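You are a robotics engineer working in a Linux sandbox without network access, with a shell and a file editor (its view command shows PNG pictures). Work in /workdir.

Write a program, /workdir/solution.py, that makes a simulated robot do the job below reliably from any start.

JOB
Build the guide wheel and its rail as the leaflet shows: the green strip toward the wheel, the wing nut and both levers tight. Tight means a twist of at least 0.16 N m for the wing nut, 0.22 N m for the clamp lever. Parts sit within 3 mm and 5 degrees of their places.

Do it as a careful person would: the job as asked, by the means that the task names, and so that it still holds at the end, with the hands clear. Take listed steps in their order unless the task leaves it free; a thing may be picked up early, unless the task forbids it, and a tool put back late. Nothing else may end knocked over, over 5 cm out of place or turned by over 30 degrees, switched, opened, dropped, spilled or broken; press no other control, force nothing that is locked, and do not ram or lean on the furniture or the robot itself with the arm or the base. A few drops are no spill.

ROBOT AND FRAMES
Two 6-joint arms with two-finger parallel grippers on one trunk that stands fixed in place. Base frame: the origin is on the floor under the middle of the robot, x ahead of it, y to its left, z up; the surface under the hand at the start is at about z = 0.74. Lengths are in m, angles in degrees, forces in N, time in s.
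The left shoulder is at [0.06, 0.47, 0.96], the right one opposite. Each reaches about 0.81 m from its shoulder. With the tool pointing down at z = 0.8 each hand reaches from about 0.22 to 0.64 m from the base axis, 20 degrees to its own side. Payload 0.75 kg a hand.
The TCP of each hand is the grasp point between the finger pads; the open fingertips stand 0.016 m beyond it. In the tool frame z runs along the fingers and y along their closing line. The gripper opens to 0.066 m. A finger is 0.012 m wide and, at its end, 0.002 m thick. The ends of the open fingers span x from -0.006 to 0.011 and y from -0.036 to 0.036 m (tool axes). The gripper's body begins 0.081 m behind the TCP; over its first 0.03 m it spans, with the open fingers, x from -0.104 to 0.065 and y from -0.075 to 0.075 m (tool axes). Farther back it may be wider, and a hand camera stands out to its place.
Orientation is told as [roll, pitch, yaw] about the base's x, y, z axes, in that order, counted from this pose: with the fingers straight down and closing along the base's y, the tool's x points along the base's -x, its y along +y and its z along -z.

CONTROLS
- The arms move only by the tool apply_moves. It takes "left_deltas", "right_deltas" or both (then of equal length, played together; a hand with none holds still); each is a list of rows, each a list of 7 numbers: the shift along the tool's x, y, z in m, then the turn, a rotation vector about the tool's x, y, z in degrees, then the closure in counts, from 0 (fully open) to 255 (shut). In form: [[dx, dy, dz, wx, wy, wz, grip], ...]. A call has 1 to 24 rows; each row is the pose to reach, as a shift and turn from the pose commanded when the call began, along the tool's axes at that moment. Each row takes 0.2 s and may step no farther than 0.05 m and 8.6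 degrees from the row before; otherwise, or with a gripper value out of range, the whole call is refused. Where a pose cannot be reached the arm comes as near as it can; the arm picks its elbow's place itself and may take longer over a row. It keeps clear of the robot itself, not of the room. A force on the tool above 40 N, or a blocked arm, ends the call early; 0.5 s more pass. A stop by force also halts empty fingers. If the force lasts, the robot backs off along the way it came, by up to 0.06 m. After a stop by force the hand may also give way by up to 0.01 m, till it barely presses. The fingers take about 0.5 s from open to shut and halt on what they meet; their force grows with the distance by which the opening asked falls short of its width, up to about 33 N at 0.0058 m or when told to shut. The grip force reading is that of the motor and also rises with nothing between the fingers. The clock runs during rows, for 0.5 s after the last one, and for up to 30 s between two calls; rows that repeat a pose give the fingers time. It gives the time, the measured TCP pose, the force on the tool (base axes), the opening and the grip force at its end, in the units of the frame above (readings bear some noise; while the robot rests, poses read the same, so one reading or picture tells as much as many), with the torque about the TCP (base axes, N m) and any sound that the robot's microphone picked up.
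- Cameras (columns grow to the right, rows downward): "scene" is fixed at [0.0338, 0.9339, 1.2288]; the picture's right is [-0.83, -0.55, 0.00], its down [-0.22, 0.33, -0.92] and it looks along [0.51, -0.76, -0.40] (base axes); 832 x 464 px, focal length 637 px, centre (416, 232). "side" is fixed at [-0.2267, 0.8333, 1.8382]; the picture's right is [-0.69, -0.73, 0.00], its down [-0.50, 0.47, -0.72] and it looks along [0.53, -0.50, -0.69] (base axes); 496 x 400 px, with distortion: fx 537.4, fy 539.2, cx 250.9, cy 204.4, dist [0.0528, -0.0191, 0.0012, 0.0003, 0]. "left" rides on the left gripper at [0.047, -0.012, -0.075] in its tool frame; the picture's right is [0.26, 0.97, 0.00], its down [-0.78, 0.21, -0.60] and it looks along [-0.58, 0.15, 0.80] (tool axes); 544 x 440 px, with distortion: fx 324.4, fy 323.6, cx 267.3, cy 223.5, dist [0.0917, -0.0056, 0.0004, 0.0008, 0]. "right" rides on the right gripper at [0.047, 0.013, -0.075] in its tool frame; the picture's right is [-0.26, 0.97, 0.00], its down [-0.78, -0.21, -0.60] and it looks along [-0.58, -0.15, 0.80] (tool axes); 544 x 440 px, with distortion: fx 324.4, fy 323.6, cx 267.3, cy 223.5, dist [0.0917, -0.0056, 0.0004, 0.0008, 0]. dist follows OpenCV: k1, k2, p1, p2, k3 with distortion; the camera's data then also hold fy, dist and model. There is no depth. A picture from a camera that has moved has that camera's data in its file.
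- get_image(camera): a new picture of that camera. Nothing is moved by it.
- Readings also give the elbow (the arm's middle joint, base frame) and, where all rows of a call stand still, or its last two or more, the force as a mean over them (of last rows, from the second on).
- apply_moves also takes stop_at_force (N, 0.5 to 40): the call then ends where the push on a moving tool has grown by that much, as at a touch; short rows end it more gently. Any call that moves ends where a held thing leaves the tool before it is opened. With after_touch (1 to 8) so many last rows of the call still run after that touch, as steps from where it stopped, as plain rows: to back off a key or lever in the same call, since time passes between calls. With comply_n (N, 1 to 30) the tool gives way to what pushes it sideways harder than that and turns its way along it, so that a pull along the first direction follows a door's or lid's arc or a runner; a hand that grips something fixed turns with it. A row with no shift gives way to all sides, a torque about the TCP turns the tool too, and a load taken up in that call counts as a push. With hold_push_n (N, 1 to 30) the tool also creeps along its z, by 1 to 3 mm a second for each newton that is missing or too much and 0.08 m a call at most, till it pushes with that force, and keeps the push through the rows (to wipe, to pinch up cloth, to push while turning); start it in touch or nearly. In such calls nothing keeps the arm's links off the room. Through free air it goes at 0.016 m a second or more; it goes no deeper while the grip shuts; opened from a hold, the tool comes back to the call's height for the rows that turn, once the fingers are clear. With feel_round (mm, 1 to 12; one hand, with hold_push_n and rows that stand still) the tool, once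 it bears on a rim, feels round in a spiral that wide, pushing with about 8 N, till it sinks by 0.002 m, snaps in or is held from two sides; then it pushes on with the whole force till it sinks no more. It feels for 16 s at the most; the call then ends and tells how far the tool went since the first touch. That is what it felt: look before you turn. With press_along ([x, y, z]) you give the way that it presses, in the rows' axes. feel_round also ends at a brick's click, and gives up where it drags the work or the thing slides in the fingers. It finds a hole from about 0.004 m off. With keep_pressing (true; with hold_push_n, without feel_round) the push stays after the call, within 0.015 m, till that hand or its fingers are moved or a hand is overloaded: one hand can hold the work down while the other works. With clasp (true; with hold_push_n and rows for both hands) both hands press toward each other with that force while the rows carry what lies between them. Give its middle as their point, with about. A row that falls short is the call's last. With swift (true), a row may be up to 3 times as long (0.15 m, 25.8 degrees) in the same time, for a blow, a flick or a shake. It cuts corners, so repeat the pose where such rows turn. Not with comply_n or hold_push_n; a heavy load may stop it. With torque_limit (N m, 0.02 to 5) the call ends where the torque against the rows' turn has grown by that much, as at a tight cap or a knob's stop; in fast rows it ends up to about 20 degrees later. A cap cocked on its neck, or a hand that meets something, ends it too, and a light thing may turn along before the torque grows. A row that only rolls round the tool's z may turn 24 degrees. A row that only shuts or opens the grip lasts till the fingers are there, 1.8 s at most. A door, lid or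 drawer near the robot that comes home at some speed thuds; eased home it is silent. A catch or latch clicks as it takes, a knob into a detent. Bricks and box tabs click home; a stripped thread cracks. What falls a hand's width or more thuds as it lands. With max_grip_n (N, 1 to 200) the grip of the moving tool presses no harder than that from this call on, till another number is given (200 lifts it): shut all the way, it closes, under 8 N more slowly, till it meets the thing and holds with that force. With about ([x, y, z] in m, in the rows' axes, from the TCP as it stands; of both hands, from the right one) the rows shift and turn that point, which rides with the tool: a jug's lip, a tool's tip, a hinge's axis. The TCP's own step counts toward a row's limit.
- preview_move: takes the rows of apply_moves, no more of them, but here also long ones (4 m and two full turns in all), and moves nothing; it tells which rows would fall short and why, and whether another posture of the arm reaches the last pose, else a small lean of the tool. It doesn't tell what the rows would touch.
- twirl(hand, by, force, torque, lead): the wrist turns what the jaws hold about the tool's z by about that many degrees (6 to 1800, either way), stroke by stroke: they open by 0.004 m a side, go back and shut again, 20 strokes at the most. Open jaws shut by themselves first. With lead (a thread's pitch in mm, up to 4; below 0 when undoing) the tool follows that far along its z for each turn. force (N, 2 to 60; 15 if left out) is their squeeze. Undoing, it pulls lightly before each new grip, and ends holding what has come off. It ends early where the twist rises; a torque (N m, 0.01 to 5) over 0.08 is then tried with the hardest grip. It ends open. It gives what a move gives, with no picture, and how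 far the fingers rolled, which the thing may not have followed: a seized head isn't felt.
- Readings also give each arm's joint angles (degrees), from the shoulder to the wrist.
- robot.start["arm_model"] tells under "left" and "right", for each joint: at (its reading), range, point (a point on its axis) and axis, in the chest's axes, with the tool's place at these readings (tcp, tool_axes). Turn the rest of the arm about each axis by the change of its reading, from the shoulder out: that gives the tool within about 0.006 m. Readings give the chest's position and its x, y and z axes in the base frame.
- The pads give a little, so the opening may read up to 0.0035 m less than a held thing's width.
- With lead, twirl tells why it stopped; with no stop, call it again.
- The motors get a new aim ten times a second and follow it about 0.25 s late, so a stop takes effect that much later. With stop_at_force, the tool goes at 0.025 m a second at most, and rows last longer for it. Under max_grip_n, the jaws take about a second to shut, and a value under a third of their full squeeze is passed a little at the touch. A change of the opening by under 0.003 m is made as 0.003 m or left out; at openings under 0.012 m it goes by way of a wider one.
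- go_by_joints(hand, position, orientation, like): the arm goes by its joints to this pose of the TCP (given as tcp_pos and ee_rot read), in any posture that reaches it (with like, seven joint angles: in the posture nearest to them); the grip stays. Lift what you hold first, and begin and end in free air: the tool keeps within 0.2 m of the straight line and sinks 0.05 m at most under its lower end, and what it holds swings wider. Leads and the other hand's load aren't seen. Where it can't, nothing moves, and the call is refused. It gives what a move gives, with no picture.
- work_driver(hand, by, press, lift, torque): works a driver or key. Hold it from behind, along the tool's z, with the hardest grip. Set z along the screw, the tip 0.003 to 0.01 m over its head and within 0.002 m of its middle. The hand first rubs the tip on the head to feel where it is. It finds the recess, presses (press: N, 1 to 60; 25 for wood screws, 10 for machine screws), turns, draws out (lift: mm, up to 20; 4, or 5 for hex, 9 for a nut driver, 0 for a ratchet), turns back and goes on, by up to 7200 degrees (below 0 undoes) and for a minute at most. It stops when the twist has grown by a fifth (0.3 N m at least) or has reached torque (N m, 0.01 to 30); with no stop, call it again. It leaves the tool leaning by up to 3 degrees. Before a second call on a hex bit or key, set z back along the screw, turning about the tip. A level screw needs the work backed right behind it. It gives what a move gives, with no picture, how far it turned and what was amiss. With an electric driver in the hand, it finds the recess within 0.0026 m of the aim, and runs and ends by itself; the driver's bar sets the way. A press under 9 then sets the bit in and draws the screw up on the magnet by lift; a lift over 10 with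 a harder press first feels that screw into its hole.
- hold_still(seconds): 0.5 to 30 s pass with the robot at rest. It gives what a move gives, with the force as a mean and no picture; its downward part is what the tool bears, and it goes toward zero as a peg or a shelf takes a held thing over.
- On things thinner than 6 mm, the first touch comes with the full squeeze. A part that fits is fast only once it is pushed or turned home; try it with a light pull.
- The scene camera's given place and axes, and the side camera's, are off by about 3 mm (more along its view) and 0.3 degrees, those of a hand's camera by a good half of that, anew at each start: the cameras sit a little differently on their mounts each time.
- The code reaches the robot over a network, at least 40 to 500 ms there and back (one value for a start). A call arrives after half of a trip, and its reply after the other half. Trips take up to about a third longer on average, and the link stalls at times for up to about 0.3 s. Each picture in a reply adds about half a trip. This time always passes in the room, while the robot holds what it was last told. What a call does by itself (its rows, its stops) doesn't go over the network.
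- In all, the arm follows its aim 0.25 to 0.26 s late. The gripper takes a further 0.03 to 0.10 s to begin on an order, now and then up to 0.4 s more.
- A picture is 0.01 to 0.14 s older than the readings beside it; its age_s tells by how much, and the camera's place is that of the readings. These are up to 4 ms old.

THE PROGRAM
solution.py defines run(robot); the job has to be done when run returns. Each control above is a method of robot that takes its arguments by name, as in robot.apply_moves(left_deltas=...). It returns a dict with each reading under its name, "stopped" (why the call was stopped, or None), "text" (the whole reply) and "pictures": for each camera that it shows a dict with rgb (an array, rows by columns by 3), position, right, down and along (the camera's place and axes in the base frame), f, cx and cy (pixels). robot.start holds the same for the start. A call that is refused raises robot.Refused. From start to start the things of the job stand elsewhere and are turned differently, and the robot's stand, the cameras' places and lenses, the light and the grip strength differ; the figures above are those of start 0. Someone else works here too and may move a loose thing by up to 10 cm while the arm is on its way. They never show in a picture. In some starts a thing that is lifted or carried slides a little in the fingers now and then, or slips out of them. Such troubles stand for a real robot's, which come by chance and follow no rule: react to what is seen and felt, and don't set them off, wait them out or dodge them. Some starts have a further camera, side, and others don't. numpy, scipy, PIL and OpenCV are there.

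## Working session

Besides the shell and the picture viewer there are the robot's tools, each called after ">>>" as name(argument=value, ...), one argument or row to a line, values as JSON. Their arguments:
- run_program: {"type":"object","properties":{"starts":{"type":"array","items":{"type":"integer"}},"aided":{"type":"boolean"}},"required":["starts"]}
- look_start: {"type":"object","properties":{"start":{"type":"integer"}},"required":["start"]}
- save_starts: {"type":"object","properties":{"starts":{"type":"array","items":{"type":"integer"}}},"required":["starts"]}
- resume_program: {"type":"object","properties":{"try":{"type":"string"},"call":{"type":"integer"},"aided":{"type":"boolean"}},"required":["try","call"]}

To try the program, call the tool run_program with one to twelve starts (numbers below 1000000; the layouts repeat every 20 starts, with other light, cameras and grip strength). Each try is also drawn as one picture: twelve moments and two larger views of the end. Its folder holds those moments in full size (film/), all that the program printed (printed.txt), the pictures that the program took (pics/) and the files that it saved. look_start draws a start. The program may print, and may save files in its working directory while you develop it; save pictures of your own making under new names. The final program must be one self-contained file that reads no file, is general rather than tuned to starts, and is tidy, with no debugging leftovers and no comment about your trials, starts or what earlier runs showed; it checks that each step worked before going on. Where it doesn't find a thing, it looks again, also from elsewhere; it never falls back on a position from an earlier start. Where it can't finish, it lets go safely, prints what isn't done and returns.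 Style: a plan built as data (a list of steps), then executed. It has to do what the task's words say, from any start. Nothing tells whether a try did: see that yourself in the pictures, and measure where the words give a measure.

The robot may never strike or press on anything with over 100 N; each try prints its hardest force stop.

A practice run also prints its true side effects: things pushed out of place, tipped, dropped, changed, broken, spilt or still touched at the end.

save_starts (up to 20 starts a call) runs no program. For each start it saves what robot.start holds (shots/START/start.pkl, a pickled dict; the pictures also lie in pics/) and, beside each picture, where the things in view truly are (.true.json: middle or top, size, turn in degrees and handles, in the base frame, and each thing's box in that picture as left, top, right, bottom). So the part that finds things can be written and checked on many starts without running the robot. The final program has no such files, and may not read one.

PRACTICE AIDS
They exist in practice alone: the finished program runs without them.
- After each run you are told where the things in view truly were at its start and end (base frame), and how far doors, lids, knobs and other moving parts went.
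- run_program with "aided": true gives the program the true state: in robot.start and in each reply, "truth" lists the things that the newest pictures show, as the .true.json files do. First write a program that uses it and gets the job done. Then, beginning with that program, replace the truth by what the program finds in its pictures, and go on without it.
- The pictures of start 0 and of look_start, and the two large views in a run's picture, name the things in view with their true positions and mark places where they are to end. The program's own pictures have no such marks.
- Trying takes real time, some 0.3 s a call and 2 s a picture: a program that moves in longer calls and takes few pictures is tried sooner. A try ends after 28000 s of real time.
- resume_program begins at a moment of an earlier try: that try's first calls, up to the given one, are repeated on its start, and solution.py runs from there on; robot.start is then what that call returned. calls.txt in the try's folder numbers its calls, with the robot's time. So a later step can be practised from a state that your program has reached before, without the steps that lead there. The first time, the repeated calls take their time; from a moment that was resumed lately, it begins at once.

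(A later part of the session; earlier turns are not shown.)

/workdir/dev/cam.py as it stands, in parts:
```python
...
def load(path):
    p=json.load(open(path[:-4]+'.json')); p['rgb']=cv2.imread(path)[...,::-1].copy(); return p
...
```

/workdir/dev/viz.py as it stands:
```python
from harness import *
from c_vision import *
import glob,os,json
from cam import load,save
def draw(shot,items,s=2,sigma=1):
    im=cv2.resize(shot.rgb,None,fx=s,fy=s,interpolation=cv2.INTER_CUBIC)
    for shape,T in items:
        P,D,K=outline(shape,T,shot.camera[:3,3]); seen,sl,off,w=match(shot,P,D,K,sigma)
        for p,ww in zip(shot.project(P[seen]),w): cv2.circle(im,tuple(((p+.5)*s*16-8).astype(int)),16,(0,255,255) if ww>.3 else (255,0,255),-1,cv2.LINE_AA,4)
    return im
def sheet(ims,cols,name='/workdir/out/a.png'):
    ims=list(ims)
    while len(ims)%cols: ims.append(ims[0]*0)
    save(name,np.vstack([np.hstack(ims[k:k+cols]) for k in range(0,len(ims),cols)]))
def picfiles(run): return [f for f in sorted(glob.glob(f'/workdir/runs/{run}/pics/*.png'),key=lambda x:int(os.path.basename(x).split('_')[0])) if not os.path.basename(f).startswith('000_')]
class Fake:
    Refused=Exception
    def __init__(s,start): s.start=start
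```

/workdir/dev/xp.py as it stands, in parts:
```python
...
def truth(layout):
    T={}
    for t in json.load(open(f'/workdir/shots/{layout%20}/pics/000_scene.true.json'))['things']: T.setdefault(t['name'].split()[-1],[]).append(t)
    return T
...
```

```bash
cd /workdir/src; cat k_rail.py l_screws.py m_job.py
```

```text
from j_handling import *  # DEV


# ---------------------------------------------------------------- the rail

RAIL_TIP = POSTS[RAIL.post][2] - RAIL.seat
RAIL_READY = pose([-0.135, 0, 0], ACROSS)


def end_grasp(arm, lean):
    """A pinch near the arm's own end of the rail, with the fingers leaning toward its middle."""
    hold = pose([arm.sign * 133 * MM, 4.3 * MM, 0]) @ pinch(13.5, 90 + 90 * arm.sign, lean)
    return Grasp(hold, 35 * MM, 56 * MM, 45 * MM, ((lean - 25) / 15) ** 2, "end")


def entry(roll):
    """The height over its seat that the rail gets down to while it is rolled."""
    return max(RAIL_TIP - 2.5 * MM - (9.2 * np.cos(roll) - 8.2) * MM / (np.sin(roll) + 1e-9), 0)


class RailFitter(Handler):
    """Lays the rail ready in front of the wheel, and lifts it onto the studs with both hands."""

    def rail_way(self, lying, goal):
        """The rail's poses from where it lies, over the wheel, to above the studs."""
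        over = [pose(put(self.room.plate, [x, 0, 0.165]), goal[:3, :3]) for x in (-0.06, 0.06)]
        return through([raised(lying, LIFT), raised(lying, 0.14), *over, raised(goal, RAIL_TIP + HOVER)], 12 * MM)

    def rail_plan(self, planner, lying):
        """Grasps and goal: where the studs are far off, the rail is rolled toward the robot as far as need be."""
        for roll in np.arange(0, 27, 1.5) * DEG:
            goal = self.room.seated(RAIL) @ pose(R=rx(-roll))
            way = np.array([lying, *self.rail_way(lying, goal), raised(goal, entry(roll))])
            grasps = {arm: cheapest([(grasp.cost + follow(arm, way @ grasp.hold), grasp)
                                     for grasp in (end_grasp(arm, lean) for lean in range(20, 56, 5))],
                                    lambda grasp: planner.crowding(arm, approach(lying @ grasp.hold), grasp.opening,
                                                                   planner.solids))[1]
                      for arm in self.arms.values()}
            if all(grasps.values()):
                return grasps, goal
        return None

    def rail_move(self, planner):
        """A move that lays the rail where both hands can take it, with the green strip toward the robot."""
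        for y in (0, -0.03, 0.03, -0.06, 0.06):
            goal = moved(self.room.plate @ RAIL_READY, [0, y, 0])
            if planner.solids.gap(put(goal, planner.thing.skin)) > 0.01 and self.rail_plan(planner, goal):
                if move := planner.staging([goal])[1]:
                    return move
        return None

    def ready_rail(self, rail):
        """Gets the rail to lie ready, and returns the plan for going on with both hands."""
        for _ in range(4):
            planner = Planner(self.room, self.arms, rail)
            off = np.abs(twist_to(self.room.plate @ RAIL_READY, rail.pose))
            if off[:3].max() < 12 * DEG and off[3:].max() < 0.07 and (plan := self.rail_plan(planner, rail.pose)):
                return plan
            if move := self.rail_move(planner):
                self.shift(rail, move)
            else:
                self.make_room([rail], self.rail_move)
        raise Trouble("the rail cannot be laid ready")

    def take_rail(self, rail, grasps):
        self.in_work, self.bound_for, seen = rail, None, {}
        for arm in grasps:
            self.park(arm)
        for arm, grasp in grasps.items():
            self.travel(arm, approach(rail.pose @ grasp.hold)[0])
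        for arm, grasp in grasps.items():
            self.come_to(arm, rail, grasp)
            seen[arm] = rail.pose
        for arm in grasps:
            rail.pose = seen[arm]
            self.shut(arm, rail)
            arm.load = WEIGHTS["rail"] / 2
        self.rig.play({arm: between(arm.tool, raised(arm.tool, LIFT), 0, 4) for arm in grasps})
        for arm in grasps:
            self.check_hold(arm)

    def check_holds(self, holes):
        """Two hands on the rail have to agree on where it is lengthwise."""
        super().check_holds(holes)
        poses = {arm: arm.tool @ arm.held for arm in holes}
        middle = np.mean([T[:3, 3] for T in poses.values()], 0)
        for arm, T in poses.items():
            arm.held = arm.held @ pose([put(inv(T), middle)[0], 0, 0])

    def seat_rail(self, goal, seated):
        """Gets the rail onto both studs and down them; a hand that cannot follow it down lets go."""
        holes = {arm: np.array([arm.sign * HOLE, 0, 0]) for arm in self.arms.values()}
        self.enter(holes, goal, RAIL_TIP)
        level = np.array([raised(seated, RAIL_TIP - PRESS), seated])
        for arm in self.arms.values():
            if follow(arm, level @ arm.grasp.hold) == np.inf:
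                self.release(arm)
                del holes[arm]
        if holes:
            self.bring(holes, level[0], 4)
            self.lower(holes, seated)
        for arm in holes:
            self.release(arm)

    def check_rail(self, rail, arms):
        """Sees that the ends of the rail lie on their sleeves."""
        seated = self.room.seated(RAIL)
        for arm in arms:
            fit = self.fit(self.look(arm), rail, seated, spread([3, 1, 0.3], [1, 1, 3]), 8)
            hole = [arm.sign * HOLE, 0, 0]
            if fit.score < 0.4 or np.abs(put(fit.pose, hole) - put(seated, hole)).max() > 3.5 * MM:
                raise Trouble("the rail does not lie on its sleeves")
        rail.pose = seated

    def fit_rail(self, place):
        if self.room.at(place):
            return
        if not self.room.loose("rail"):
            raise Trouble("the rail is not found")
        rail, = self.room.loose("rail")
        self.clear_way(RAIL)
        grasps, goal = self.ready_rail(rail)
        self.trail = np.array([rail.pose, *self.rail_way(rail.pose, goal)])
        self.take_rail(rail, grasps)
        self.rig.play({arm: self.trail[1:] @ inv(arm.held) for arm in grasps})
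        self.bound_for = place
        self.seat_rail(goal, self.room.seated(RAIL))
        self.check_rail(rail, grasps)
        rail.place = place

    def take_rail_back(self, arms):
        """Lays the rail down where it was taken, going back the way that it came."""
        now, self.bound_for = arms[0].tool @ arms[0].held, None
        way = through([now, *self.trail[nearest(self.trail, now)::-1]], 13 * MM)
        self.rig.play({arm: way @ inv(arm.held) for arm in arms})
        for arm in arms:
            self.release(arm)
from k_rail import *  # DEV


# ---------------------------------------------------------------- the wing nut and the levers

PITCH = 1.25 * MM
FORK_OPENING = 33 * MM
FORK_START, FORK_END = -105 * DEG, 160 * DEG
NUT_RUBS, NUT_TIGHT = 0.2, 0.8
HANDLE_HEIGHT = 38.5 * MM
CRANK_STEP = 20 * DEG
LEVER_RUBS, LEVER_TIGHT = 0.28, 0.65
Crank = namedtuple("Crank", "radius lean depth")
CRANKS = [(((46 - radius) / 10) ** 2 + (lean / 30) ** 2 + (10 - depth) / 3, Crank(radius * MM, lean * DEG, depth * MM))
          for radius in range(31, 50, 3) for lean in range(15, 61, 3) for depth in range(10, -6, -3)]


def fingertip(crank):
    """The point between the shut fingers that is kept level with a lever's handle."""
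    return np.array([3.5 * MM, 0, 15.9 * MM - crank.depth])


class ScrewFitter(RailFitter):
    """Starts the nut and the levers on their threads, runs them down and tightens them."""

    def start_thread(self, place):
        """Sets a part on its post, turns it a little, and lets go once a light pull does not lift it."""
        if self.room.at(place):
            return
        arm = self.fetch(place)
        thing, holes = arm.thing, {arm: MIDDLE}
        seated, tip = self.offer(arm, place)
        turned = seated @ pose(R=rz(-SWING))
        for _ in range(3):
            self.enter(holes, seated, tip)
            arm.play(between(raised(seated, tip - PRESS), raised(turned, tip - PRESS), 0, 8) @ inv(arm.held))
            height = self.heights(holes, seated)[arm]
            with contextlib.suppress(Halt):
                self.rig.send({arm: arm.line(raised(turned, height + 8 * MM) @ inv(arm.held), count=4)})
            if self.heights(holes, seated)[arm] < height + 3 * MM:
                self.release(arm)
                self.check_post(arm, thing, place, [height])
                thing.place = place
                return
            self.bring(holes, raised(turned, tip + HOVER), 4)
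            arm.play(between(raised(turned, tip + HOVER), raised(seated, tip + HOVER), 0, 8) @ inv(arm.held))
        raise Trouble(f"the {thing.kind} does not take its thread")

    def check_screw(self, arm, thing):
        """Sees how far a part on its thread is turned, and returns its height over its seat."""
        height = thing.pose[2, 3] - self.room.over(thing.place.post, thing.place.seat)[2]
        return self.check_post(arm, thing, thing.place, [height])

    def turn_nut(self, place):
        """Turns the wing nut by half turns, with the half open fingers as a fork on its wings."""
        nut = self.room.at(place)
        arm = self.nearest_arm(nut.pose[:3, 3])
        azimuth = bearing(arm, nut.pose[:3, 3])

        def fork(lean):
            return backed(pose(nut.pose[:3, 3] + UP * 6 * MM, leaning(azimuth, lean)), 16 * MM)

        lean = min(np.arange(10, 36, 2) * DEG, key=lambda lean: follow(arm, [fork(lean)]) + (lean / (10 * DEG)) ** 2)
        self.call_up(arm, backed(fork(lean), 30 * MM))
        self.check_screw(arm, nut)
        arm.creep(backed(fork(lean), 8 * MM), PAD)
        for _ in range(24):
            arm.settle(fork(lean), PAD, 2 * MM)
            left = self.check_screw(arm, nut)
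            rest = arm.aim[5]
            arm.roll(FORK_START + (azimuth - yaw_of(nut.pose) - FORK_START) % np.pi)
            arm.jaws(FORK_OPENING)
            twist = 0
            while arm.aim[5] - rest < FORK_END - DEG and twist < NUT_TIGHT:
                step = 3 * DEG if twist > NUT_RUBS else np.pi if left > 2.5 * MM else 15 * DEG
                arm.roll(min(step, rest + FORK_END - arm.aim[5]))
                twist = -arm.torque @ arm.tool[:3, 2]
            arm.roll(-15 * DEG)
            arm.jaws(JAW)
            arm.roll(rest - arm.aim[5])
            if twist >= NUT_TIGHT:
                break
        arm.slide(backed(fork(lean), 30 * MM))
        if twist < NUT_TIGHT or self.check_screw(arm, nut) > HOME:
            raise Trouble("the wing nut does not get tight on its seat")

    def crank_pose(self, arm, lever, crank, angle):
        point = lever.pose[:3, 3] + rz(angle) @ [crank.radius, 0, HANDLE_HEIGHT]
        return pose(point, leaning(bearing(arm, lever.pose[:3, 3]), crank.lean)) @ pose(-fingertip(crank))

    def best_crank(self, arm, lever, angle):
        """How the shut fingers best stand beside a lever, at an angle round it."""
        planner = Planner(self.room, self.arms, lever)
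        solids = Solids([*planner.others, (lever.shape[:2], raised(lever.pose, 2 * MM))])
        tools = [self.crank_pose(arm, lever, crank, angle) for _, crank in CRANKS]
        costs = follow(arm, [tools]) + [cost for cost, _ in CRANKS]
        i = cheapest(zip(costs, range(len(tools))), lambda i: planner.crowding(arm, [tools[i]], 0, solids) / 2)[1]
        if i is None:
            raise Trouble("the fingers cannot get round a lever")
        return CRANKS[i][1]

    def crank_round(self, arm, lever):
        """Pushes a lever's handle clockwise with the shut fingers, for a turn or two; tells whether it got tight."""
        angle = yaw_of(lever.pose) + 2.5 * CRANK_STEP
        cranks = [self.best_crank(arm, lever, angle - i * CRANK_STEP) for i in range(18)]
        start = self.crank_pose(arm, lever, cranks[0], angle)
        self.travel(arm, raised(start, 30 * MM))
        arm.jaws(0)
        for above in (20 * MM, 8 * MM, 0):
            arm.creep(raised(start, above), fingertip(cranks[0]))
        gone, twist = 0, 0
        while gone < 2.1 * 2 * np.pi and twist < LEVER_TIGHT:
            gone += CRANK_STEP / 4 if twist > LEVER_RUBS else CRANK_STEP
            index, part = divmod(gone / CRANK_STEP + 1e-6, 1)
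            crank = Crank(*np.array([cranks[int(index + i) % 18] for i in (0, 1)]).T @ [1 - part, part])
            goal = raised(self.crank_pose(arm, lever, crank, angle - gone), -PITCH * gone / (2 * np.pi))
            try:
                (self.rig.send if twist > LEVER_RUBS else self.rig.play)({arm: arm.line(goal, 8 * MM)})
            except Halt:
                twist = LEVER_TIGHT
            outward = (put(arm.tool, fingertip(crank)) - lever.pose[:3, 3]) * [1, 1, 0]
            if twist < LEVER_TIGHT:
                twist = arm.push(fingertip(crank), np.cross(unit(outward), UP)) * np.linalg.norm(outward)
            if twist > LEVER_RUBS:
                arm.trim = arm.trim - 0.5 * unit(outward) * max(np.linalg.norm(outward) - crank.radius - 2 * MM, 0)
            self.note(arm, lever, crank, angle - gone, outward, twist)  # DEV
        arm.slide(self.crank_pose(arm, lever, crank, np.arctan2(outward[1], outward[0]) + CRANK_STEP / 2), 8 * MM)
        arm.slide(raised(arm.tool, 30 * MM), 10 * MM)
        arm.jaws(JAW)
        return twist >= LEVER_TIGHT

    def turn_lever(self, place):
        """Cranks a lever till it is on its seat and a further hard push no longer turns it."""
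        lever, arm, pushes = self.room.at(place), self.arms[place.post], 0
        for _ in range(10):
            self.face(arm, lever.pose[:3, 3] + UP * 25 * MM, 0.17, 15, lowest=0)
            before = yaw_of(lever.pose)
            if self.check_screw(arm, lever) < HOME and pushes > 1 and abs(wrap(yaw_of(lever.pose) - before)) < 12 * DEG:
                return
            pushes = pushes + 1 if self.crank_round(arm, lever) else 0
        raise Trouble("a lever does not get tight on its seat")
from l_screws import *  # DEV


# ---------------------------------------------------------------- the job

ATTEMPTS = 6


class Fitter(ScrewFitter):
    """Does the steps of the job, and gets things back in order when one goes wrong."""

    def put_down(self, arm):
        """Lays a held part on a free spot, or else where it was taken; lets go of one that its thread holds."""
        try:
            self.lift(arm)
        except Halt:
            return self.release(arm)
        planner = Planner(self.room, self.arms, arm.thing)
        ways = [(approach(T @ arm.grasp.hold), T) for T in planner.spots()]
        way = cheapest([(follow(arm, way[0], arm.load), way) for way in ways],
                       lambda way: planner.crowding(arm, way[0], arm.grasp.loose, planner.solids))[1]
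        self.lay(arm, way[1] if way else arm.thing.pose)

    def free_hands(self):
        """Gets the empty hands away from the work, and puts down what is held."""
        for arm in self.arms.values():
            if arm.grasp and not arm.holding:
                self.release(arm)
            elif arm.closure and not arm.grasp:
                arm.slide(backed(arm.tool, 30 * MM), 10 * MM)
                arm.jaws(JAW)
        holders = [arm for arm in self.arms.values() if arm.holding]
        if holders and holders[0].grasp.family == "end":
            self.take_rail_back(holders)
        elif holders:
            self.put_down(holders[0])

    def find_on_post(self, thing, place):
        """Looks for a part that was let go of at its place; it counts as fitted if it is seen on its seat."""
        if thing.kind == "rail":
            for arm in self.arms.values():
                self.park(arm)
                self.face(arm, self.room.over(arm.side, RAIL.seat), 0.2, 20, lowest=0)
                self.check_rail(thing, [arm])
        else:
            arm = self.nearest_arm(self.room.over(place.post, 0))
            tip = POSTS[place.post][2] - place.seat
            self.face(arm, self.room.over(place.post, place.seat + 20 * MM), 0.22, 20, lowest=0)
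            off = self.check_post(arm, thing, place, [tip - 5 * MM] if thing.kind in THREADED else np.arange(0, tip, 5 * MM))
            if off > HOME and thing.kind not in THREADED:
                return self.room.gain(thing)
        self.room.gain(thing)
        thing.place = place

    def recover(self):
        """Frees the hands, and finds out where the part in work has got to."""
        self.free_hands()
        thing = self.in_work
        if thing and not thing.place:
            self.room.lose(thing)
            if self.bound_for:
                with contextlib.suppress(Trouble):
                    return self.find_on_post(thing, self.bound_for)
            self.relocate(thing)
        elif self.room.missing and self.room.things:
            self.survey()

    def attempt(self, step):
        """Tries a step till it has worked, and tells whether it has."""
        for tried in range(ATTEMPTS):
            try:
                if tried:
                    self.recover()
                step.action(self, *step.places)
                return True
            except (Trouble, ValueError) as trouble:
                print(f"{step.title}: {trouble}")
                self.note_trouble(step, trouble)  # DEV
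        return False

    def stand_clear(self):
        self.free_hands()
        for arm in self.arms.values():
            self.park(arm)


Step = namedtuple("Step", "title action places", defaults=[()])
PLAN = [
    Step("calibrate the arms on the base plate", Fitter.calibrate),
    Step("find the parts", Fitter.survey),
    Step("put the bush on the axle", Fitter.thread, WHEEL[:1]),
    Step("make way for the wheel", Fitter.clear_way, [*WHEEL[1:], NUT]),
    *[Step(f"put the {place.kind} on the axle", Fitter.thread, [place]) for place in WHEEL[1:]],
    Step("start the wing nut on the axle", Fitter.start_thread, [NUT]),
    Step("tighten the wing nut", Fitter.turn_nut, [NUT]),
    Step("make way for the rail", Fitter.clear_way, [*SLEEVES, RAIL]),
    *[Step(f"put a sleeve on the {place.post} stud", Fitter.thread, [place]) for place in SLEEVES],
    Step("put the rail on the studs", Fitter.fit_rail, [RAIL]),
    *[Step(f"{verb} the {place.post} lever", action, [place])
      for place in LEVERS for verb, action in (("start", Fitter.start_thread), ("tighten", Fitter.turn_lever))],
    Step("take the hands away", Fitter.stand_clear),
]


def run(robot):
    fitter = Fitter(robot)
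    for number, step in enumerate(PLAN):
        if not fitter.attempt(step):
            fitter.attempt(PLAN[-1])
            print("Not done:", "; ".join(step.title for step in PLAN[number:-1]))
            return
    print("The guide wheel and its rail are built.")
```

```bash
cd /workdir/dev; cat xr.py pt.py st lg ed.py pics.py ev.py
```

```text
"dev wrapper round the real classes"
from harness import *
import importlib,glob,os,json
TOP=sorted(os.path.basename(f)[:-3] for f in glob.glob('/workdir/src/?_*.py'))[-1]
M=importlib.import_module(TOP); globals().update({k:v for k,v in vars(M).items() if not k.startswith('__')})
from viz import draw,sheet,save
from xp import Counting,truth,layout,viewpoint,VIEWS
from xq import tguess
PICS=[]; LOG=[]; JOINTS=[0]
def log(*a): LOG.append(' '.join(map(str,a)))
def rep(arm,tag,goal=None):
    r=arm.rig.robot.last; h=arm.side; T=arm.tool; goal=arm.tool_at(arm.aim) if goal is None else goal
    log('%-10s'%tag,h[0],'n%d t%.0f'%(arm.rig.robot.n,r['clock']),'tcp',(T[:3,3]*1e3).round(1),'err',(twist_to(goal,T)[3:]*1e3).round(1),(twist_to(goal,T)[:3]/DEG).round(1),'F',r[h+'_force'],'T',r[h+'_torque'],'w',r[h+'_grip_width'],'STOP '+r['stopped'][:90] if r['stopped'] else '',*sounds(r))
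_call=Rig.call
def call(self,control,**k):
    who=sys._getframe(1); names=[]
    while who and len(names)<12: names.append(who.f_code.co_name); who=who.f_back
    tag=next((n for n in names if n not in('play','slide','send','creep','go','bring','order','call','move','leg','climb','glide')),'')
    r=_call(self,control,**k)
    if control=='go_by_joints':
        a=self.arms[k['hand']]; log('go',tag,a.side[0],'n%d'%self.robot.n,(a.q/DEG).round(),np.round(k['position'],3),'|F| %.0f'%np.linalg.norm(a.force),'STOP '+r['stopped'][:90] if r['stopped'] else '',*sounds(r))
    elif control=='apply_moves' and 'feel_round' not in k:
        for a in self.arms.values():
            if a.side+'_deltas' in k:
                rep(a,tag)
                if a.thing: LOG[-1]+=' part %s'%((a.tool@a.held)[:3,3]*1e3-[0,0,740]).round(1)
    elif control!='get_image' and sounds(r): log('SOUND',control,*sounds(r))
    return r
Rig.call=call
def sounds(r): return ['SOUND '+l[:100] for l in r['text'].split('\n') if 'sound' in l or 'heard' in l]
def note_fit(self,who,shot,thing,guess,fit,fits=()):
    tw=twist_to(guess,fit.pose); im=draw(shot,[(thing.shape,fit.pose)],1)
    cv2.putText(im,'%d %s %s %.2f/%d'%(len(PICS),who,thing.kind,fit.score,fit.count),(4,16),0,.6,(255,255,0),2); PICS.append(im)
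    log('   see',len(PICS)-1,'s%d'%(len(SHOTS)-1),who,thing.kind,'%.2f/%d'%(fit.score,fit.count),(tw[:3]/DEG).round(1),(tw[3:]*1e3).round(1),'sd',(np.sqrt(np.diag(fit.covariance))[3:]*1e3).round(2),'at',(fit.pose[:3,3]*1e3).round(1),'yaw %.0f'%(yaw_of(fit.pose)/DEG),
        *(['#%d of'%fits.index(fit),np.round([f.support for f in fits]).astype(int)] if len(fits)>1 and fit is not fits[0] else []))
Cell.note_fit=note_fit
_fit=Surveyor.fit
def fit_(self,shot,thing,guess,*a,**k):
    f=_fit(self,shot,thing,guess,*a,**k); who=sys._getframe(1).f_code.co_name
    if who.startswith('check_') and who not in('check_hold','check_post'): note_fit(self,who[6:],shot,thing,guess,f)
    return f
Surveyor.fit=fit_
Cell.note_find=lambda self,thing,m,s,T: log('   find',thing.kind,'%.2f*%.2f'%(m,s),(T[:3,3]*1e3).round(),'yaw %.0f'%(yaw_of(T)/DEG))
def note_glance(self,shots,strange):
    log('   glance s%d'%(len(SHOTS)-1),len(shots),'%.2f'%cv2.blur(strange,(5,5)).max())
Cell.note_glance=note_glance
Cell.note_plan=lambda self,p,c,m: log('PLAN',p.kind,p.post,'%.1f'%c,m and (m.arm.side,m.grasp.family,round(m.grasp.width*1e3),m.goal is not None and (m.goal[:3,3]*1e3).round()))
def note_trouble(self,step,t):
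    import traceback
    log('TROUBLE n%d'%self.rig.robot.n,step.title,t,'<',*['%s:%d'%(f.name,f.lineno) for f in traceback.extract_tb(t.__traceback__)[::-1][:5]])
Cell.note_trouble=note_trouble
def dump(cols=5):
    open('log.txt','w').write('\n'.join(LOG)+'\n')
    pickle.dump(PICS,open('pics.pkl','wb'))
def checkpoint(cell,name):
    rig=cell.rig; r=rig.robot; rig.call('hold_still',seconds=.5); rig.robot=None
    pickle.dump((r.n,cell),open(name+'.pkl','wb')); rig.robot=r; log('checkpoint',name,r.n)
def restore(robot,path,cls=None):
    n,cell=pickle.load(open('/workdir/runs/'+path+'.pkl','rb')); cell.rig.robot=Counting(robot,n)
    cell.__class__=Fitter; cell.__dict__.setdefault('bound_for',None)
    for t in cell.room.things+cell.room.missing: t.shape=SHAPES[t.kind]; t.skin=Thing(t.kind).skin
    return cell
def cheat(cell):
    for k,ts in truth(layout()).items():
        for t in ts:
            if k in SHAPES: cell.room.things.append(Thing(k,tguess(cell.calibration,t)))
SHOTS=[]
_look=Cell.look
def look(self,arm):
    sh=_look(self,arm); who=[sys._getframe(i).f_code.co_name for i in (1,2,3,4)]
    SHOTS.append(dict(n=self.rig.robot.n,who=who,side=arm.side,q=arm.q.copy(),opening=arm.opening,camera=sh.camera,tool=arm.tool,lens=(sh.focal,sh.centre,sh.lens),png=cv2.imencode('.png',sh.rgb)[1],
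        thing=arm.thing and arm.thing.kind,work=self.in_work and self.in_work.kind,leaflet=self.room.leaflet,held=None if arm.held is None else arm.held.copy(),plate=self.room.plate.copy(),things=[(t.kind,t.pose.copy(),bool(t.place)) for t in self.room.things]))
    return sh
Cell.look=look
def unshot(d):
    f,c,l=d['lens']; sh=Shot(dict(rgb=cv2.imdecode(d['png'],1),f=f[0],fy=f[1],cx=c[0],cy=c[1],dist=l),d['camera']); sh.hide_fingers(d['tool'],d['opening']); sh.d=d; return sh
def shots_of(run): return pickle.load(open('/workdir/runs/'+run+'/shots.pkl','rb'))
_dump=dump
def dump():
    open('log.txt','w').write('\n'.join(LOG)+'\n'); pickle.dump([cv2.imencode('.jpg',p)[1] for p in PICS],open('pics.pkl','wb')); pickle.dump(SHOTS,open('shots.pkl','wb'))

_feel=Arm.feel_round
def feel(self):
    b=self.tool@self.held; _call=self.rig.call; out=[]
    def call(c,**k):
        r=_call(c,**k)
        if 'feel_round' in k: out.append((r['stopped'],((self.tool@self.held)[:3,3]-b[:3,3])*1e3))
        return r
    self.rig.call=call
    try: _feel(self)
    finally: del self.rig.call
    log('FEEL',self.side,out[0][1].round(1),(out[0][0] or '')[30:90],'then',((self.tool@self.held)[:3,3]-b[:3,3])*1e3)
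Arm.feel_round=feel

def note(self,arm,lever,crank,angle,outward,twist):
    LOG.pop(); az=bearing(arm,lever.pose[:3,3]); tip=put(arm.tool,fingertip(crank))
    log('crank n%d aim %4.0f at %4.0f r %.0f/%.0f lean %.0f d %.0f z %.1f twist %.2f'%(arm.rig.robot.n,wrap(angle-az)/DEG,wrap(np.arctan2(outward[1],outward[0])-az)/DEG,np.linalg.norm(outward)*1e3,crank.radius*1e3,crank.lean/DEG,crank.depth*1e3,(tip[2]-lever.pose[2,3]-HANDLE_HEIGHT)*1e3,twist),arm.force)
Fitter.note=note
_cp=Calibration.check_plate
def cp(self,arm,shot,others=()):
    f=_cp(self,arm,shot,others); log('   plate',arm.side,'%.2f/%d'%(f.score,f.count),(self.plate[:3,3]*1e3).round(1),'%.2f'%(yaw_of(self.plate)/DEG)); return f
Calibration.check_plate=cp

class Enough(Exception): pass
def job(robot,resume=None,last=99,troubles=99,lenient=False):
    "whole plan with a checkpoint after each step; resume='RUN/sNN' goes on after that step"
    import traceback
    count=[0]
    def nt(self,step,t):
        note_trouble(self,step,t); count[0]+=1
        if count[0]>=troubles: raise Enough()
    Cell.note_trouble=nt
    if lenient:
        def soft(name,val):
            f=getattr(Fitter,name)
            def g(self,*a):
                try: return f(self,*a)
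                except Trouble as t: log('LENIENT',t); return val(*a)
            setattr(Fitter,name,g)
        soft('check_post',lambda arm,thing,place,heights: heights[0]); soft('check_rail',lambda *a: None)
    try:
        cell=restore(robot,resume) if resume else Fitter(Counting(robot)); t0=time.time()
        for i,step in enumerate(PLAN):
            if resume and i<=int(resume[-2:]) or i>last: continue
            log('STEP',i,step.title,'cpu %.0f'%time.process_time())
            if not cell.attempt(step): cell.attempt(PLAN[-1]); print('NOT DONE from',i,step.title); break
            checkpoint(cell,'s%02d'%i)
        else: print('done')
    except Enough: print('enough at step',i)
    except Exception: print(traceback.format_exc()[-900:]); log(traceback.format_exc())
    finally: dump()
"offline walk through the plan with true poses"
from xr import *
from viz import Fake
from cam import start
def world(i):
    st=start(i); c=Dry.__new__(Dry); c.rig=Rig(Fake(st)); c.arms=c.rig.arms; c.in_work=None; sh=Shot(st['pictures']['scene']); ax=pickle.load(open('/workdir/dev/axles.pkl','rb'))[i]
    ax=np.round((ax-[.03,.04])/.05)*.05+[.03,.04]
    try: L=pickle.load(open(f'/tmp/leaf{i}.pkl','rb'))
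    except OSError: L=leaflet_guess(sh,plate_guess(sh)[1])[1]; pickle.dump(L,open(f'/tmp/leaf{i}.pkl','wb'))
    c.room=room=Room(pose([*ax,BENCH]),L); room.missing=[]; c.o=[]
    for k,ts in truth(i).items():
        for t in ts:
            if k=='leaflet': continue
            T=pose([*t['centre'][:2],BENCH],rz(t['yaw']*DEG))
            if k=='lever' and t['centre'][2]>.755: T=T@pose([-.023,.0215,0.001])@LYING@pose(R=rz(9*DEG))
            elif k=='lever': T=T@pose([-.023,.0215,0])@LYING
            if k=='rail': T=T@pose([0,.0043,0],rz(np.pi))
            room.things.append(Thing(k,T))
    return c
class Dry(Fitter):
    def note_plan(s,p,c,m): s.o.append('%s %.1f'%(p.kind[:3],c))
    def take(s,thing,move): move.arm.thing=thing; move.arm.grasp=move.grasp; s.o.append(move.arm.side[0]+'%d'%np.degrees(np.arccos(-(thing.pose@move.grasp.hold)[2,2])))
    def way(s,arm,start,goal):
        arm.aim=arm.joints_for(start); arm.q=arm.aim.copy(); arm.opening=arm.grasp.width; arm.held=inv(arm.grasp.hold); arm.load=WEIGHTS.get(arm.thing.kind,0)
        arm.glide=lambda w: s.o.append('^%.0f/%.0f'%(((w@arm.held)[:,2,3].max()-BENCH)*1e3,postures(arm.shoulder,w)[:,2].min()/DEG)); s.travel=lambda a,g: s.o.append('JOINTS'); s.carry(arm,goal); arm.load=0
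    def lay(s,arm,goal): s.way(arm,raised(arm.thing.pose,LIFT)@arm.grasp.hold,raised(goal,LIFT)@arm.grasp.hold); arm.thing.pose=goal; s.o.append('%s>(%.0f,%.0f)'%(arm.thing.kind[:3],*put(inv(s.room.plate),arm.thing.middle)[:2]*100))
    def do(s,step):
        a=step.action.__name__
        if a in('thread','start_thread'):
            p=step.places[0]; arm=s.fetch(p); t=arm.thing; g=Planner(s.room,s.arms,t).fitting(arm,p,arm.grasp)[1]; s.way(arm,raised(t.pose,LIFT)@arm.grasp.hold,raised(g,POSTS[p.post][2]-p.seat+HOVER)@arm.grasp.hold); t.pose=pose(s.room.over(p.post,p.seat)); t.place=p
            if t.kind=='lever':
                cr=[s.best_crank(s.arms[p.post],t,k*CRANK_STEP) for k in range(18)]; s.o.append('crank r%.0f d%.0f'%(min(c.radius for c in cr)*1e3,min(c.depth for c in cr)*1e3))
        elif a=='clear_way': s.clear_way(*step.places)
        elif a=='fit_rail':
            r,=s.room.loose('rail'); g,goal=s.ready_rail(r); s.o.append('roll %.0f'%(tilt_of(goal)/DEG)); r.pose=s.room.seated(RAIL); r.place=step.places[0]
        else: return
        s.o.append('|')
if __name__=='__main__':
  for i in map(int,sys.argv[1:]):
    c=world(i); t0=time.time()
    try:
        for step in PLAN: c.do(step)
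    except Trouble as e: c.o.append('!!!! %s'%e)
    print(i,*c.o,'%.0fs'%(time.time()-t0),flush=True)
#!/bin/bash
# st RUN STEP [skip] [count] [grep]
a=$(grep -n "^STEP $2 " /workdir/runs/$1/log.txt | head -1 | cut -d: -f1); a=$((a+${3:-0}))
/workdir/dev/lg $1 $a,$((a+${4:-60})) | sed 's/stopped \(in row [0-9]* \)\?(\(left\|right\) hand): the force on the tool passed[^<]*/\1FORCE /; s/ sd \[[^]]*\]//; s/ w 0\.0/ w/' | grep -E "${5:-.}" | cut -c1-165
#!/bin/bash
# compact log view: lg RUN [sed range]
sed 's/ T \[[^]]*\]//; s/  */ /g; s/\[ /[/g; s/ \]/]/g' /workdir/runs/$1/log.txt | sed -n "${2:-1,\$}p" | cut -c1-200
def edit(path, pairs):
    path='/workdir/src/'+path if '/' not in path else path
    s=open(path).read()
    for old,new in pairs:
        if isinstance(old,tuple):
            a=s.index(old[0]); b=s.index(old[1],a) if old[1] else len(s); s=s[:a]+new+s[b:]
        else:
            assert s.count(old)==1,(path,old,s.count(old)); s=s.replace(old,new)
    open(path,'w').write(s)
import sys,pickle,cv2,numpy as np
from viz import sheet
P=pickle.load(open('/workdir/runs/'+sys.argv[1]+'/pics.pkl','rb')); a=sys.argv[2:]
P=[p if p.ndim==3 else cv2.imdecode(p,1) for p in P]
cols=int(a[0]); sc=float(a[1]); idx=[j for x in a[2:] for j in (range(int(x.split('-')[0]),min(int(x.split('-')[1])+1,len(P))) if '-' in x else [int(x)])] or range(len(P))
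sheet([cv2.resize(P[i],None,fx=sc,fy=sc,interpolation=cv2.INTER_AREA if sc<1 else cv2.INTER_CUBIC) for i in idx],cols)
"ev.py RUN kind [who] : refit saved shots with the present shapes, from the logged poses"
from xr import *
import re
def cases(run):
    S=shots_of(run)
    for l in open('/workdir/runs/%s/log.txt'%run):
        m=re.match(r'\s+see (\d+) s(\d+) (\w+) (\w+) (\S+) .* at \[(.*?)\] yaw (\S+)',l)
        if m: yield S[int(m[2])],m[3],m[4],m[5],np.array(m[6].split(),float)*MM,float(m[7])*DEG,int(m[2])
if __name__=='__main__':
    kinds=sys.argv[1].split(','); whos=sys.argv[2].split(','); ims=[]
    for run in sys.argv[3:]:
        for d,who,kind,old,p,yaw,i in cases(run):
            if kind not in kinds and kinds!=['all'] or who not in whos: continue
            sh=unshot(d); things=[(k,T) for k,T,_ in d['things']]
            me=min([t for t in things if t[0]==kind],key=lambda t:np.linalg.norm(t[1][:3,3]-p))
            others=[(FIXTURES,d['plate'])]+[(SHAPES[k],T) for k,T in things if T is not me[1]]
            if who=='hold': g=d['tool']@d['held']; ax=np.kron(np.eye(2),d['tool'][:3,:3]); doubt=ax@spread([1,3,1],[2,.7,2])@ax.T; se=6
            elif who=='post': g=pose(p,rz(yaw)); doubt=spread([.3,.3,20],[1,1,3]); se=8
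            else: g=me[1]; doubt=spread(4 if kind=='lever' else [.3,.3,5],[4,4,1.5]); se=10
            f=Fit(sh,SHAPES[kind],g,doubt,se,others)
            alt=[Fit(sh,SHAPES[kind],raised(g,h*MM),doubt,se,others) for h in (-14,14)] if who=='post' else []
            print(run,i,who,kind,old,'-> %.2f/%d'%(f.score,f.count),((f.pose[:3,3]-p)*1e3).round(1),*['%.2f(%.0f)'%(a.score,(a.pose[2,3]-p[2])*1e3) for a in alt])
            im=draw(sh,[(SHAPES[kind],f.pose)],1); cv2.putText(im,'%s %d %s %.2f'%(run[4:],i,who,f.score),(4,16),0,.6,(255,255,0),2); ims.append(im)
    sheet(ims[:12],4 if len(ims)>6 else 3)
```

```bash
cd /workdir/dev; cat xp.py harness.py viz.py cam.py; cat top.py; ls ../shots | head -30; python3 -c "
from xp import truth
for k,v in truth(15).items(): print(k,v)"
```

```text
"experiment helpers"
from harness import *
from d_calibration import *
import json,os
def snap(arm):
    arm.rig.call('hold_still',seconds=0.5)
    p=arm.rig.call('get_image',camera=arm.side)['pictures'][arm.side]
    sh=Shot(p,arm.camera_at(arm.q)[0]); sh.hide_fingers(arm.tool,arm.opening); sh.picture=p; sh.tool=arm.tool; sh.q=arm.q.copy(); sh.side=arm.side; sh.opening=arm.opening
    return sh
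def bearing_of(arm,p): d=p[:2]-arm.shoulder[:2]; return np.arctan2(d[1],d[0])
def viewpoint(arm,target,az,lean,roll,dist,ray=(-.36,0,.93)):
    R=leaning(bearing_of(arm,target)+az*DEG,lean*DEG)@rz(roll*DEG)
    return pose(target-R@(arm.mount[:3,3]*[1,0,1]+dist*unit(ray)),R)
def goto(arm,T):
    arm.go(arm.joints_for(T,arm.q))
def park(arm): goto(arm,pose([.3,arm.sign*.45,1.0],TOOL_DOWN))
VIEWS=[(0,10,0,.38),(55,25,0,.34),(-55,25,0,.34),(0,30,70,.33),(0,30,-70,.33),(0,40,0,.34),(30,35,-30,.3),(-30,35,30,.3)]
def calibrate(rig):
    st=rig.robot.start; cal=Calibration(rig.arms,plate_guess(Shot(st['pictures']['scene']))[1]); o=[]
    for h,arm in rig.arms.items(): cal.check_fingers(arm,st['pictures'][h])
    park(rig.arms['right'])
    for h,arm in rig.arms.items():
        for v in VIEWS:
            T=viewpoint(arm,put(cal.plate,[.05,0,0]),*v); T=raised(T,max(0,.935-T[2,3]))
            for k in range(8):
                if arm.solutions(T): break
                T=moved(T,-.02*unit((T[:3,3]-arm.shoulder)*[1,1,0]))
            else: o.append('skip'); continue
            goto(arm,T); f=cal.check_plate(arm,snap(arm)); o.append('%.2f/%d'%(f.score,f.count))
        park(arm)
    print(*o); print(cal.plate[:3,3]*1e3,yaw_of(cal.plate)/DEG)
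    return cal
class Counting:
    def __init__(s,robot,n=0): s.__dict__.update(r=robot,n=n,start=robot.start,Refused=robot.Refused,last=None)
    def __getattr__(s,name):
        def f(**k):
            s.n+=1; r=getattr(s.r,name)(**k)
            if 'left_tcp_pos' in r: s.last=r
            return r
        return f
def checkpoint(rig,name,**things):
    r=rig.robot; rig.call('hold_still',seconds=.5); rig.robot=None
    pickle.dump((r.n,rig,things),open(name+'.pkl','wb')); rig.robot=r; print('checkpoint',name,'call',r.n)
def restore(robot,path):
    n,rig,things=pickle.load(open('/workdir/runs/'+path+'.pkl','rb')); rig.robot=Counting(robot,n); return rig,things
def truth(layout):
    T={}
    for t in json.load(open(f'/workdir/shots/{layout%20}/pics/000_scene.true.json'))['things']: T.setdefault(t['name'].split()[-1],[]).append(t)
    return T
def layout(): return int(os.path.basename(os.getcwd()).split('start')[1].split('_')[0])
import sys,pickle,time
sys.path.insert(0,'/workdir/src'); sys.path.insert(0,'/workdir/dev')
import numpy as np
np.set_printoptions(precision=2,suppress=True,linewidth=200)
from harness import *
from c_vision import *
import glob,os,json
from cam import load,save
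def draw(shot,items,s=2,sigma=1):
    im=cv2.resize(shot.rgb,None,fx=s,fy=s,interpolation=cv2.INTER_CUBIC)
    for shape,T in items:
        P,D,K=outline(shape,T,shot.camera[:3,3]); seen,sl,off,w=match(shot,P,D,K,sigma)
        for p,ww in zip(shot.project(P[seen]),w): cv2.circle(im,tuple(((p+.5)*s*16-8).astype(int)),16,(0,255,255) if ww>.3 else (255,0,255),-1,cv2.LINE_AA,4)
    return im
def sheet(ims,cols,name='/workdir/out/a.png'):
    ims=list(ims)
    while len(ims)%cols: ims.append(ims[0]*0)
    save(name,np.vstack([np.hstack(ims[k:k+cols]) for k in range(0,len(ims),cols)]))
def picfiles(run): return [f for f in sorted(glob.glob(f'/workdir/runs/{run}/pics/*.png'),key=lambda x:int(os.path.basename(x).split('_')[0])) if not os.path.basename(f).startswith('000_')]
class Fake:
    Refused=Exception
    def __init__(s,start): s.start=start
import numpy as np, cv2, pickle, json, glob
def K(p): return np.array([[p['f'],0,p['cx']],[0,p.get('fy',p['f']),p['cy']],[0,0,1.]])
def D(p): return np.array(p.get('dist',np.zeros(5)),float)
def Rc(p):
    M=np.array([p['right'],p['down'],p['along']],float); u,s,v=np.linalg.svd(M); return u@v
def proj(p,X):
    X=np.asarray(X,float).reshape(-1,3)
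    c=(X-np.array(p['position']))@Rc(p).T
    return cv2.projectPoints(c,np.zeros(3),np.zeros(3),K(p),D(p))[0].reshape(-1,2)
def rays(p,uv):
    n=cv2.undistortPoints(np.asarray(uv,float).reshape(-1,1,2),K(p),D(p)).reshape(-1,2)
    return np.c_[n,np.ones(len(n))]@Rc(p)
def onz(p,uv,z):
    d=rays(p,uv); o=np.array(p['position']); return o+d*((z-o[2])/d[:,2])[:,None]
def start(i): return pickle.load(open(f'/workdir/shots/{i}/start.pkl','rb'))
def truth(i): return json.load(open(f'/workdir/shots/{i}/pics/000_scene.true.json'))['things']
def top(p,x0,x1,y0,y1,z,res=0.001):
    xs=np.arange(x1,x0,-res); ys=np.arange(y1,y0,-res)
    X,Y=np.meshgrid(xs,ys,indexing='ij')
    P=np.c_[X.ravel(),Y.ravel(),np.full(X.size,z)]
    uv=proj(p,P).astype(np.float32).reshape(*X.shape,2)
    dep=((P-np.array(p['position']))@np.array(p['along'])).reshape(X.shape)
    uv[dep<0.02]=-10
    return cv2.remap(p['rgb'],uv[...,0],uv[...,1],cv2.INTER_CUBIC)
def load(path):
    p=json.load(open(path[:-4]+'.json')); p['rgb']=cv2.imread(path)[...,::-1].copy(); return p
def save(name,rgb): cv2.imwrite(name,np.ascontiguousarray(rgb[...,::-1]))
from pt import *
def topview(room,arms,tools=(),s=700,x0=.2,x1=.95,y0=-.7,y1=.7):
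    im=np.full((int((x1-x0)*s),int((y1-y0)*s),3),40,np.uint8); px=lambda P:np.c_[(y1-P[:,1])*s,(x1-P[:,0])*s].astype(np.int32)
    for shape,T in room.solids():
        for p in shape: cv2.polylines(im,[cv2.convexHull(px(put(T,p.skin(2*MM))))],True,(200,200,200),1)
    for a in arms.values():
        for r in (.6,.7,.73): cv2.circle(im,tuple(px(a.shoulder[None])[0]),int(r*s),(90,90,0),1)
    for arm,T,o in tools:
        for u in px(put(T,hand_skin(arm,o)[0])): cv2.circle(im,tuple(u),1,(0,255,255),-1)
    return im
if __name__=='__main__':
    ims=[]
    for i in map(int,sys.argv[1:]):
        rig,room=world(i); im=topview(room,rig.arms,s=680); cv2.putText(im,str(i),(5,25),0,1,(255,0,255),2); ims.append(im)
    sheet(ims,2)
0
1
10
11
12
13
14
15
16
17
18
19
2
3
4
5
6
7
8
9
bush [{'name': 'bronze bush', 'centre': [0.373, -0.23, 0.747], 'size': [0.032, 0.032, 0.014], 'yaw': 175.0, 'tilt': 0, 'foot_top_z': [0.74, 0.754], 'box': [505, 227, 521, 238]}]
disc [{'name': 'wheel disc', 'centre': [0.424, 0.345, 0.765], 'size': [0.16, 0.16, 0.05], 'yaw': -90.0, 'tilt': 0, 'foot_top_z': [0.74, 0.79], 'box': [331, 314, 461, 388]}]
tyre [{'name': 'wheel tyre', 'centre': [0.611, 0.269, 0.758], 'size': [0.108, 0.108, 0.036], 'yaw': 44.0, 'tilt': 0, 'foot_top_z': [0.74, 0.776], 'box': [251, 279, 329, 330]}]
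hub [{'name': 'wheel hub', 'centre': [0.537, 0.534, 0.759], 'size': [0.088, 0.088, 0.038], 'yaw': 80.0, 'tilt': 0, 'foot_top_z': [0.74, 0.778], 'box': [183, 377, 274, 441]}]
bearing [{'name': 'ball bearing', 'centre': [0.585, -0.259, 0.748], 'size': [0.032, 0.032, 0.016], 'yaw': -52.0, 'tilt': 0, 'foot_top_z': [0.74, 0.756], 'box': [411, 216, 421, 226]}]
spacer [{'name': 'black spacer', 'centre': [0.682, 0.412, 0.746], 'size': [0.024, 0.024, 0.012], 'yaw': -147.0, 'tilt': 0, 'foot_top_z': [0.74, 0.752], 'box': [176, 339, 197, 356]}]
rail [{'name': 'guide rail', 'centre': [0.467, -0.16, 0.748], 'size': [0.3, 0.035, 0.016], 'yaw': -6.0, 'tilt': 0, 'foot_top_z': [0.74, 0.756], 'box': [391, 225, 536, 253]}]
sleeve [{'name': 'post sleeve', 'centre': [0.37, 0.051, 0.761], 'size': [0.033, 0.033, 0.042], 'yaw': 17.0, 'tilt': 0, 'foot_top_z': [0.74, 0.782], 'box': [477, 254, 498, 285]}, {'name': 'post sleeve', 'centre': [0.454, -0.42, 0.761], 'size': [0.033, 0.033, 0.042], 'yaw': 161.0, 'tilt': 0, 'foot_top_z': [0.74, 0.782], 'box': [485, 193, 499, 213]}]
nut [{'name': 'wing nut', 'centre': [0.462, 0.203, 0.752], 'size': [0.048, 0.024, 0.025], 'yaw': 179.0, 'tilt': 0, 'foot_top_z': [0.74, 0.765], 'box': [388, 292, 420, 313]}]
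lever [{'name': 'clamp lever', 'centre': [0.629, -0.053, 0.757], 'size': [0.078, 0.032, 0.043], 'yaw': 156.0, 'tilt': 95, 'foot_top_z': [0.737, 0.777], 'box': [343, 229, 373, 250]}, {'name': 'clamp lever', 'centre': [0.541, -0.381, 0.752], 'size': [0.078, 0.032, 0.043], 'yaw': 70.0, 'tilt': 95, 'foot_top_z': [0.73, 0.775], 'box': [435, 198, 468, 215]}]
```

>>> look_start(
  start=15,
)

```text
clock: 0.0
left_tcp_pos: [0.4253, 0.3125, 1.0366]
left_ee_rot: [0.4, 0.7, -0.1]
left_force: [0.0, 0.1, 0.0]
left_torque: [-0.02, 0.04, 0.02]
left_grip_width: 0.066
left_finger_force: 0.0
left_joint angles: [23.4, 8.1, 0.0, 84.2, -0.1, 88.6, 23.2]
left_elbow: [0.1529, 0.43, 1.249]
right_tcp_pos: [0.3477, -0.0546, 1.0061]
right_ee_rot: [-0.8, 0.6, 0.4]
right_force: [-0.7, 1.2, 0.5]
right_torque: [-0.03, -0.06, -0.03]
right_grip_width: 0.066
right_finger_force: 0.0
right_joint angles: [55.3, 32.1, 0.0, 53.4, 0.0, 95.5, 54.9]
right_elbow: [0.1801, -0.2969, 1.183]
chest position: [-0.0001, -0.0, 0.9599]
chest axes: [[1.0, 0.0004, 0.0], [-0.0004, 1.0, 0.0], [0.0, 0.0, 1.0]]
pictures: runs/043_start15/pics/000_scene.png, runs/043_start15/pics/000_right.png, runs/043_start15/pics/000_left.png, runs/043_start15/pics/000_side.png
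```

View /workdir/runs/043_start15/pics/000_side.png

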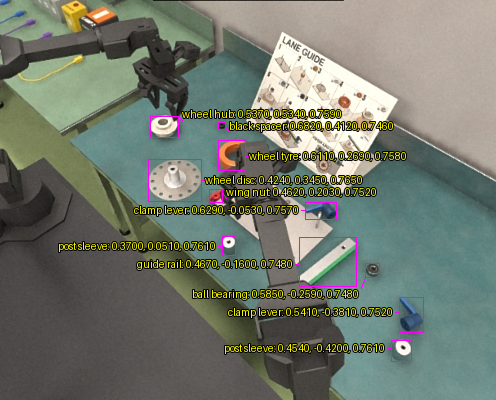

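```bash
cd /workdir/dev; python3 -c "
from xp import *
ax=pickle.load(open('axles.pkl','rb'))
for i in range(20):
    a=np.round((ax[i]-[.03,.04])/.05)*.05+[.03,.04]
    print(i,a,[(np.round((np.array(t['centre'][:2])-a)*1e3).astype(int).tolist(),t['yaw'],t['centre'][2],t['tilt']) for t in truth(i)['lever']])
"; grep -n -E "lever" ../runs/042_start15/log.txt | head -20
```

```text
0 [0.53 0.04] [([3, -484], 165.0, 0.752, 95), ([163, -455], -139.0, 0.752, 95)]
1 [ 0.53 -0.01] [([193, -197], 92.0, 0.752, 95), ([151, -375], -28.0, 0.752, 95)]
2 [0.43 0.04] [([32, -315], 175.0, 0.752, 95), ([257, -360], -35.0, 0.752, 95)]
3 [ 0.48 -0.06] [([40, -199], -166.0, 0.752, 95), ([30, -332], -60.0, 0.752, 95)]
4 [ 0.43 -0.11] [([-40, -453], -15.0, 0.752, 95), ([48, -268], -11.0, 0.752, 95)]
5 [ 0.48 -0.01] [([246, -424], -112.0, 0.752, 95), ([-84, -460], -66.0, 0.752, 95)]
6 [ 0.43 -0.01] [([-99, -124], 89.0, 0.752, 95), ([182, -69], -42.0, 0.752, 95)]
7 [0.43 0.04] [([-8, -491], 96.0, 0.752, 95), ([148, -511], 128.0, 0.752, 95)]
8 [ 0.53 -0.11] [([161, -151], 113.0, 0.752, 95), ([68, -463], 94.0, 0.752, 95)]
9 [ 0.43 -0.01] [([-118, -88], 34.0, 0.752, 95), ([-59, -463], -44.0, 0.752, 95)]
10 [ 0.48 -0.01] [([1, -535], -66.0, 0.752, 95), ([119, -426], 174.0, 0.752, 95)]
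11 [ 0.43 -0.06] [([128, -244], 46.0, 0.752, 95), ([165, -476], -88.0, 0.752, 95)]
12 [0.43 0.04] [([31, -291], 130.0, 0.752, 95), ([-86, -304], -92.0, 0.752, 95)]
13 [ 0.43 -0.01] [([199, -254], -77.0, 0.752, 95), ([-66, -118], -46.0, 0.752, 95)]
14 [0.48 0.09] [([-132, -124], 101.0, 0.752, 95), ([188, -420], 101.0, 0.752, 95)]
15 [0.48 0.04] [([149, -93], 156.0, 0.757, 95), ([61, -421], 70.0, 0.752, 95)]
16 [ 0.48 -0.06] [([-21, -494], -90.0, 0.752, 95), ([161, -363], 14.0, 0.752, 95)]
17 [0.48 0.04] [([-114, -62], 74.0, 0.752, 95), ([70, -265], -35.0, 0.752, 95)]
18 [ 0.48 -0.01] [([150, -80], 162.0, 0.757, 95), ([-101, -255], 98.0, 0.752, 95)]
19 [ 0.53 -0.06] [([96, -278], 97.0, 0.752, 95), ([247, -266], -76.0, 0.752, 95)]
97:   find lever 0.78*0.72 [ 512. -396.  758.] yaw 70
98:   find lever 0.62*0.68 [641. -83. 757.] yaw 155
629:   see 56 s104 lying lever 0.38/113 [1.7 0.  0.9] [-0.1 -1.1  0.5] sd [0.6  0.26 0.6 ] at [641.4 -83.6 757.9] yaw 156
632:   see 57 s105 lying lever 0.46/163 [ 0.7 -0.7 -0.1] [-0.5 -0.3  0.1] sd [0.2  0.14 0.19] at [640.9 -83.9 757.9] yaw 156
638:TROUBLE n734 make way for the rail the fingers do not get round the lever < come_to:73 take:97 shift:132 lay_aside:146 clear_way:36
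654:   find lever 0.67*0.60 [654. -84. 758.] yaw 162
663:   see 58 s111 lying lever 0.50/136 [0.9 1.8 1.4] [ 0.2 -0.6  0.4] sd [0.56 0.33 0.53] at [654.2 -84.4 758.3] yaw 163
666:   see 59 s112 lying lever 0.43/192 [ 0.1 -0.1 -0.2] [ 0.4 -0.  -0.3] sd [0.22 0.14 0.17] at [654.6 -84.5 758.1] yaw 163
672:TROUBLE n776 make way for the rail the fingers do not get round the lever < come_to:73 take:97 shift:132 lay_aside:146 clear_way:36
688:   find lever 0.69*0.61 [656. -85. 758.] yaw 163
862:STEP 14 start the left lever cpu 213
863:PLAN lever left 4.9 ('right', False, 30, array([ 390., -138.,  759.]))
871:   see 85 s150 lying lever 0.59/118 [-1.5 -0.9  0.2] [-0.1  0.4  1. ] sd [0.2  0.17 0.5 ] at [ 511.8 -395.5  758.6] yaw 70
874:   see 86 s151 lying lever 0.43/164 [ 0.2  0.8 -0.3] [ 0.4 -0.   0.2] sd [0.14 0.12 0.32] at [ 512.2 -395.5  758.9] yaw 69
879:   see 87 s152 hold lever 0.45/140 [-0.4  0.3 -0.4] [ 0.7 -0.1  0.2] sd [0.08 0.1  0.21] at [ 513.5 -393.5  785.1] yaw 69
881:   see 88 s153 hold lever 0.41/141 [-0.2  0.4  0.3] [-0.  0.  0.] sd [0.11 0.08 0.25] at [ 388.6 -138.5  786.7] yaw -170
889:   see 89 s154 lying lever 0.59/119 [ 1.3 -0.6  0.6] [-0.5  0.2 -0.2] sd [0.16 0.2  0.46] at [ 390.7 -137.7  758.5] yaw -170
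890:PLAN lever left 2.0 ('left', (10, 60, 0, -90), 32, False)
899:   see 90 s156 lying lever 0.76/127 [ 0.8  0.9 -0.2] [ 0.2  0.  -1.3] sd [0.1  0.15 0.65] at [ 390.9 -137.6  757.2] yaw -170
902:   see 91 s157 lying lever 0.57/155 [ 0.2 -3.1  0.3] [0.3 0.1 0. ] sd [0.09 0.06 0.3 ] at [ 391.1 -137.5  757.2] yaw -170
```

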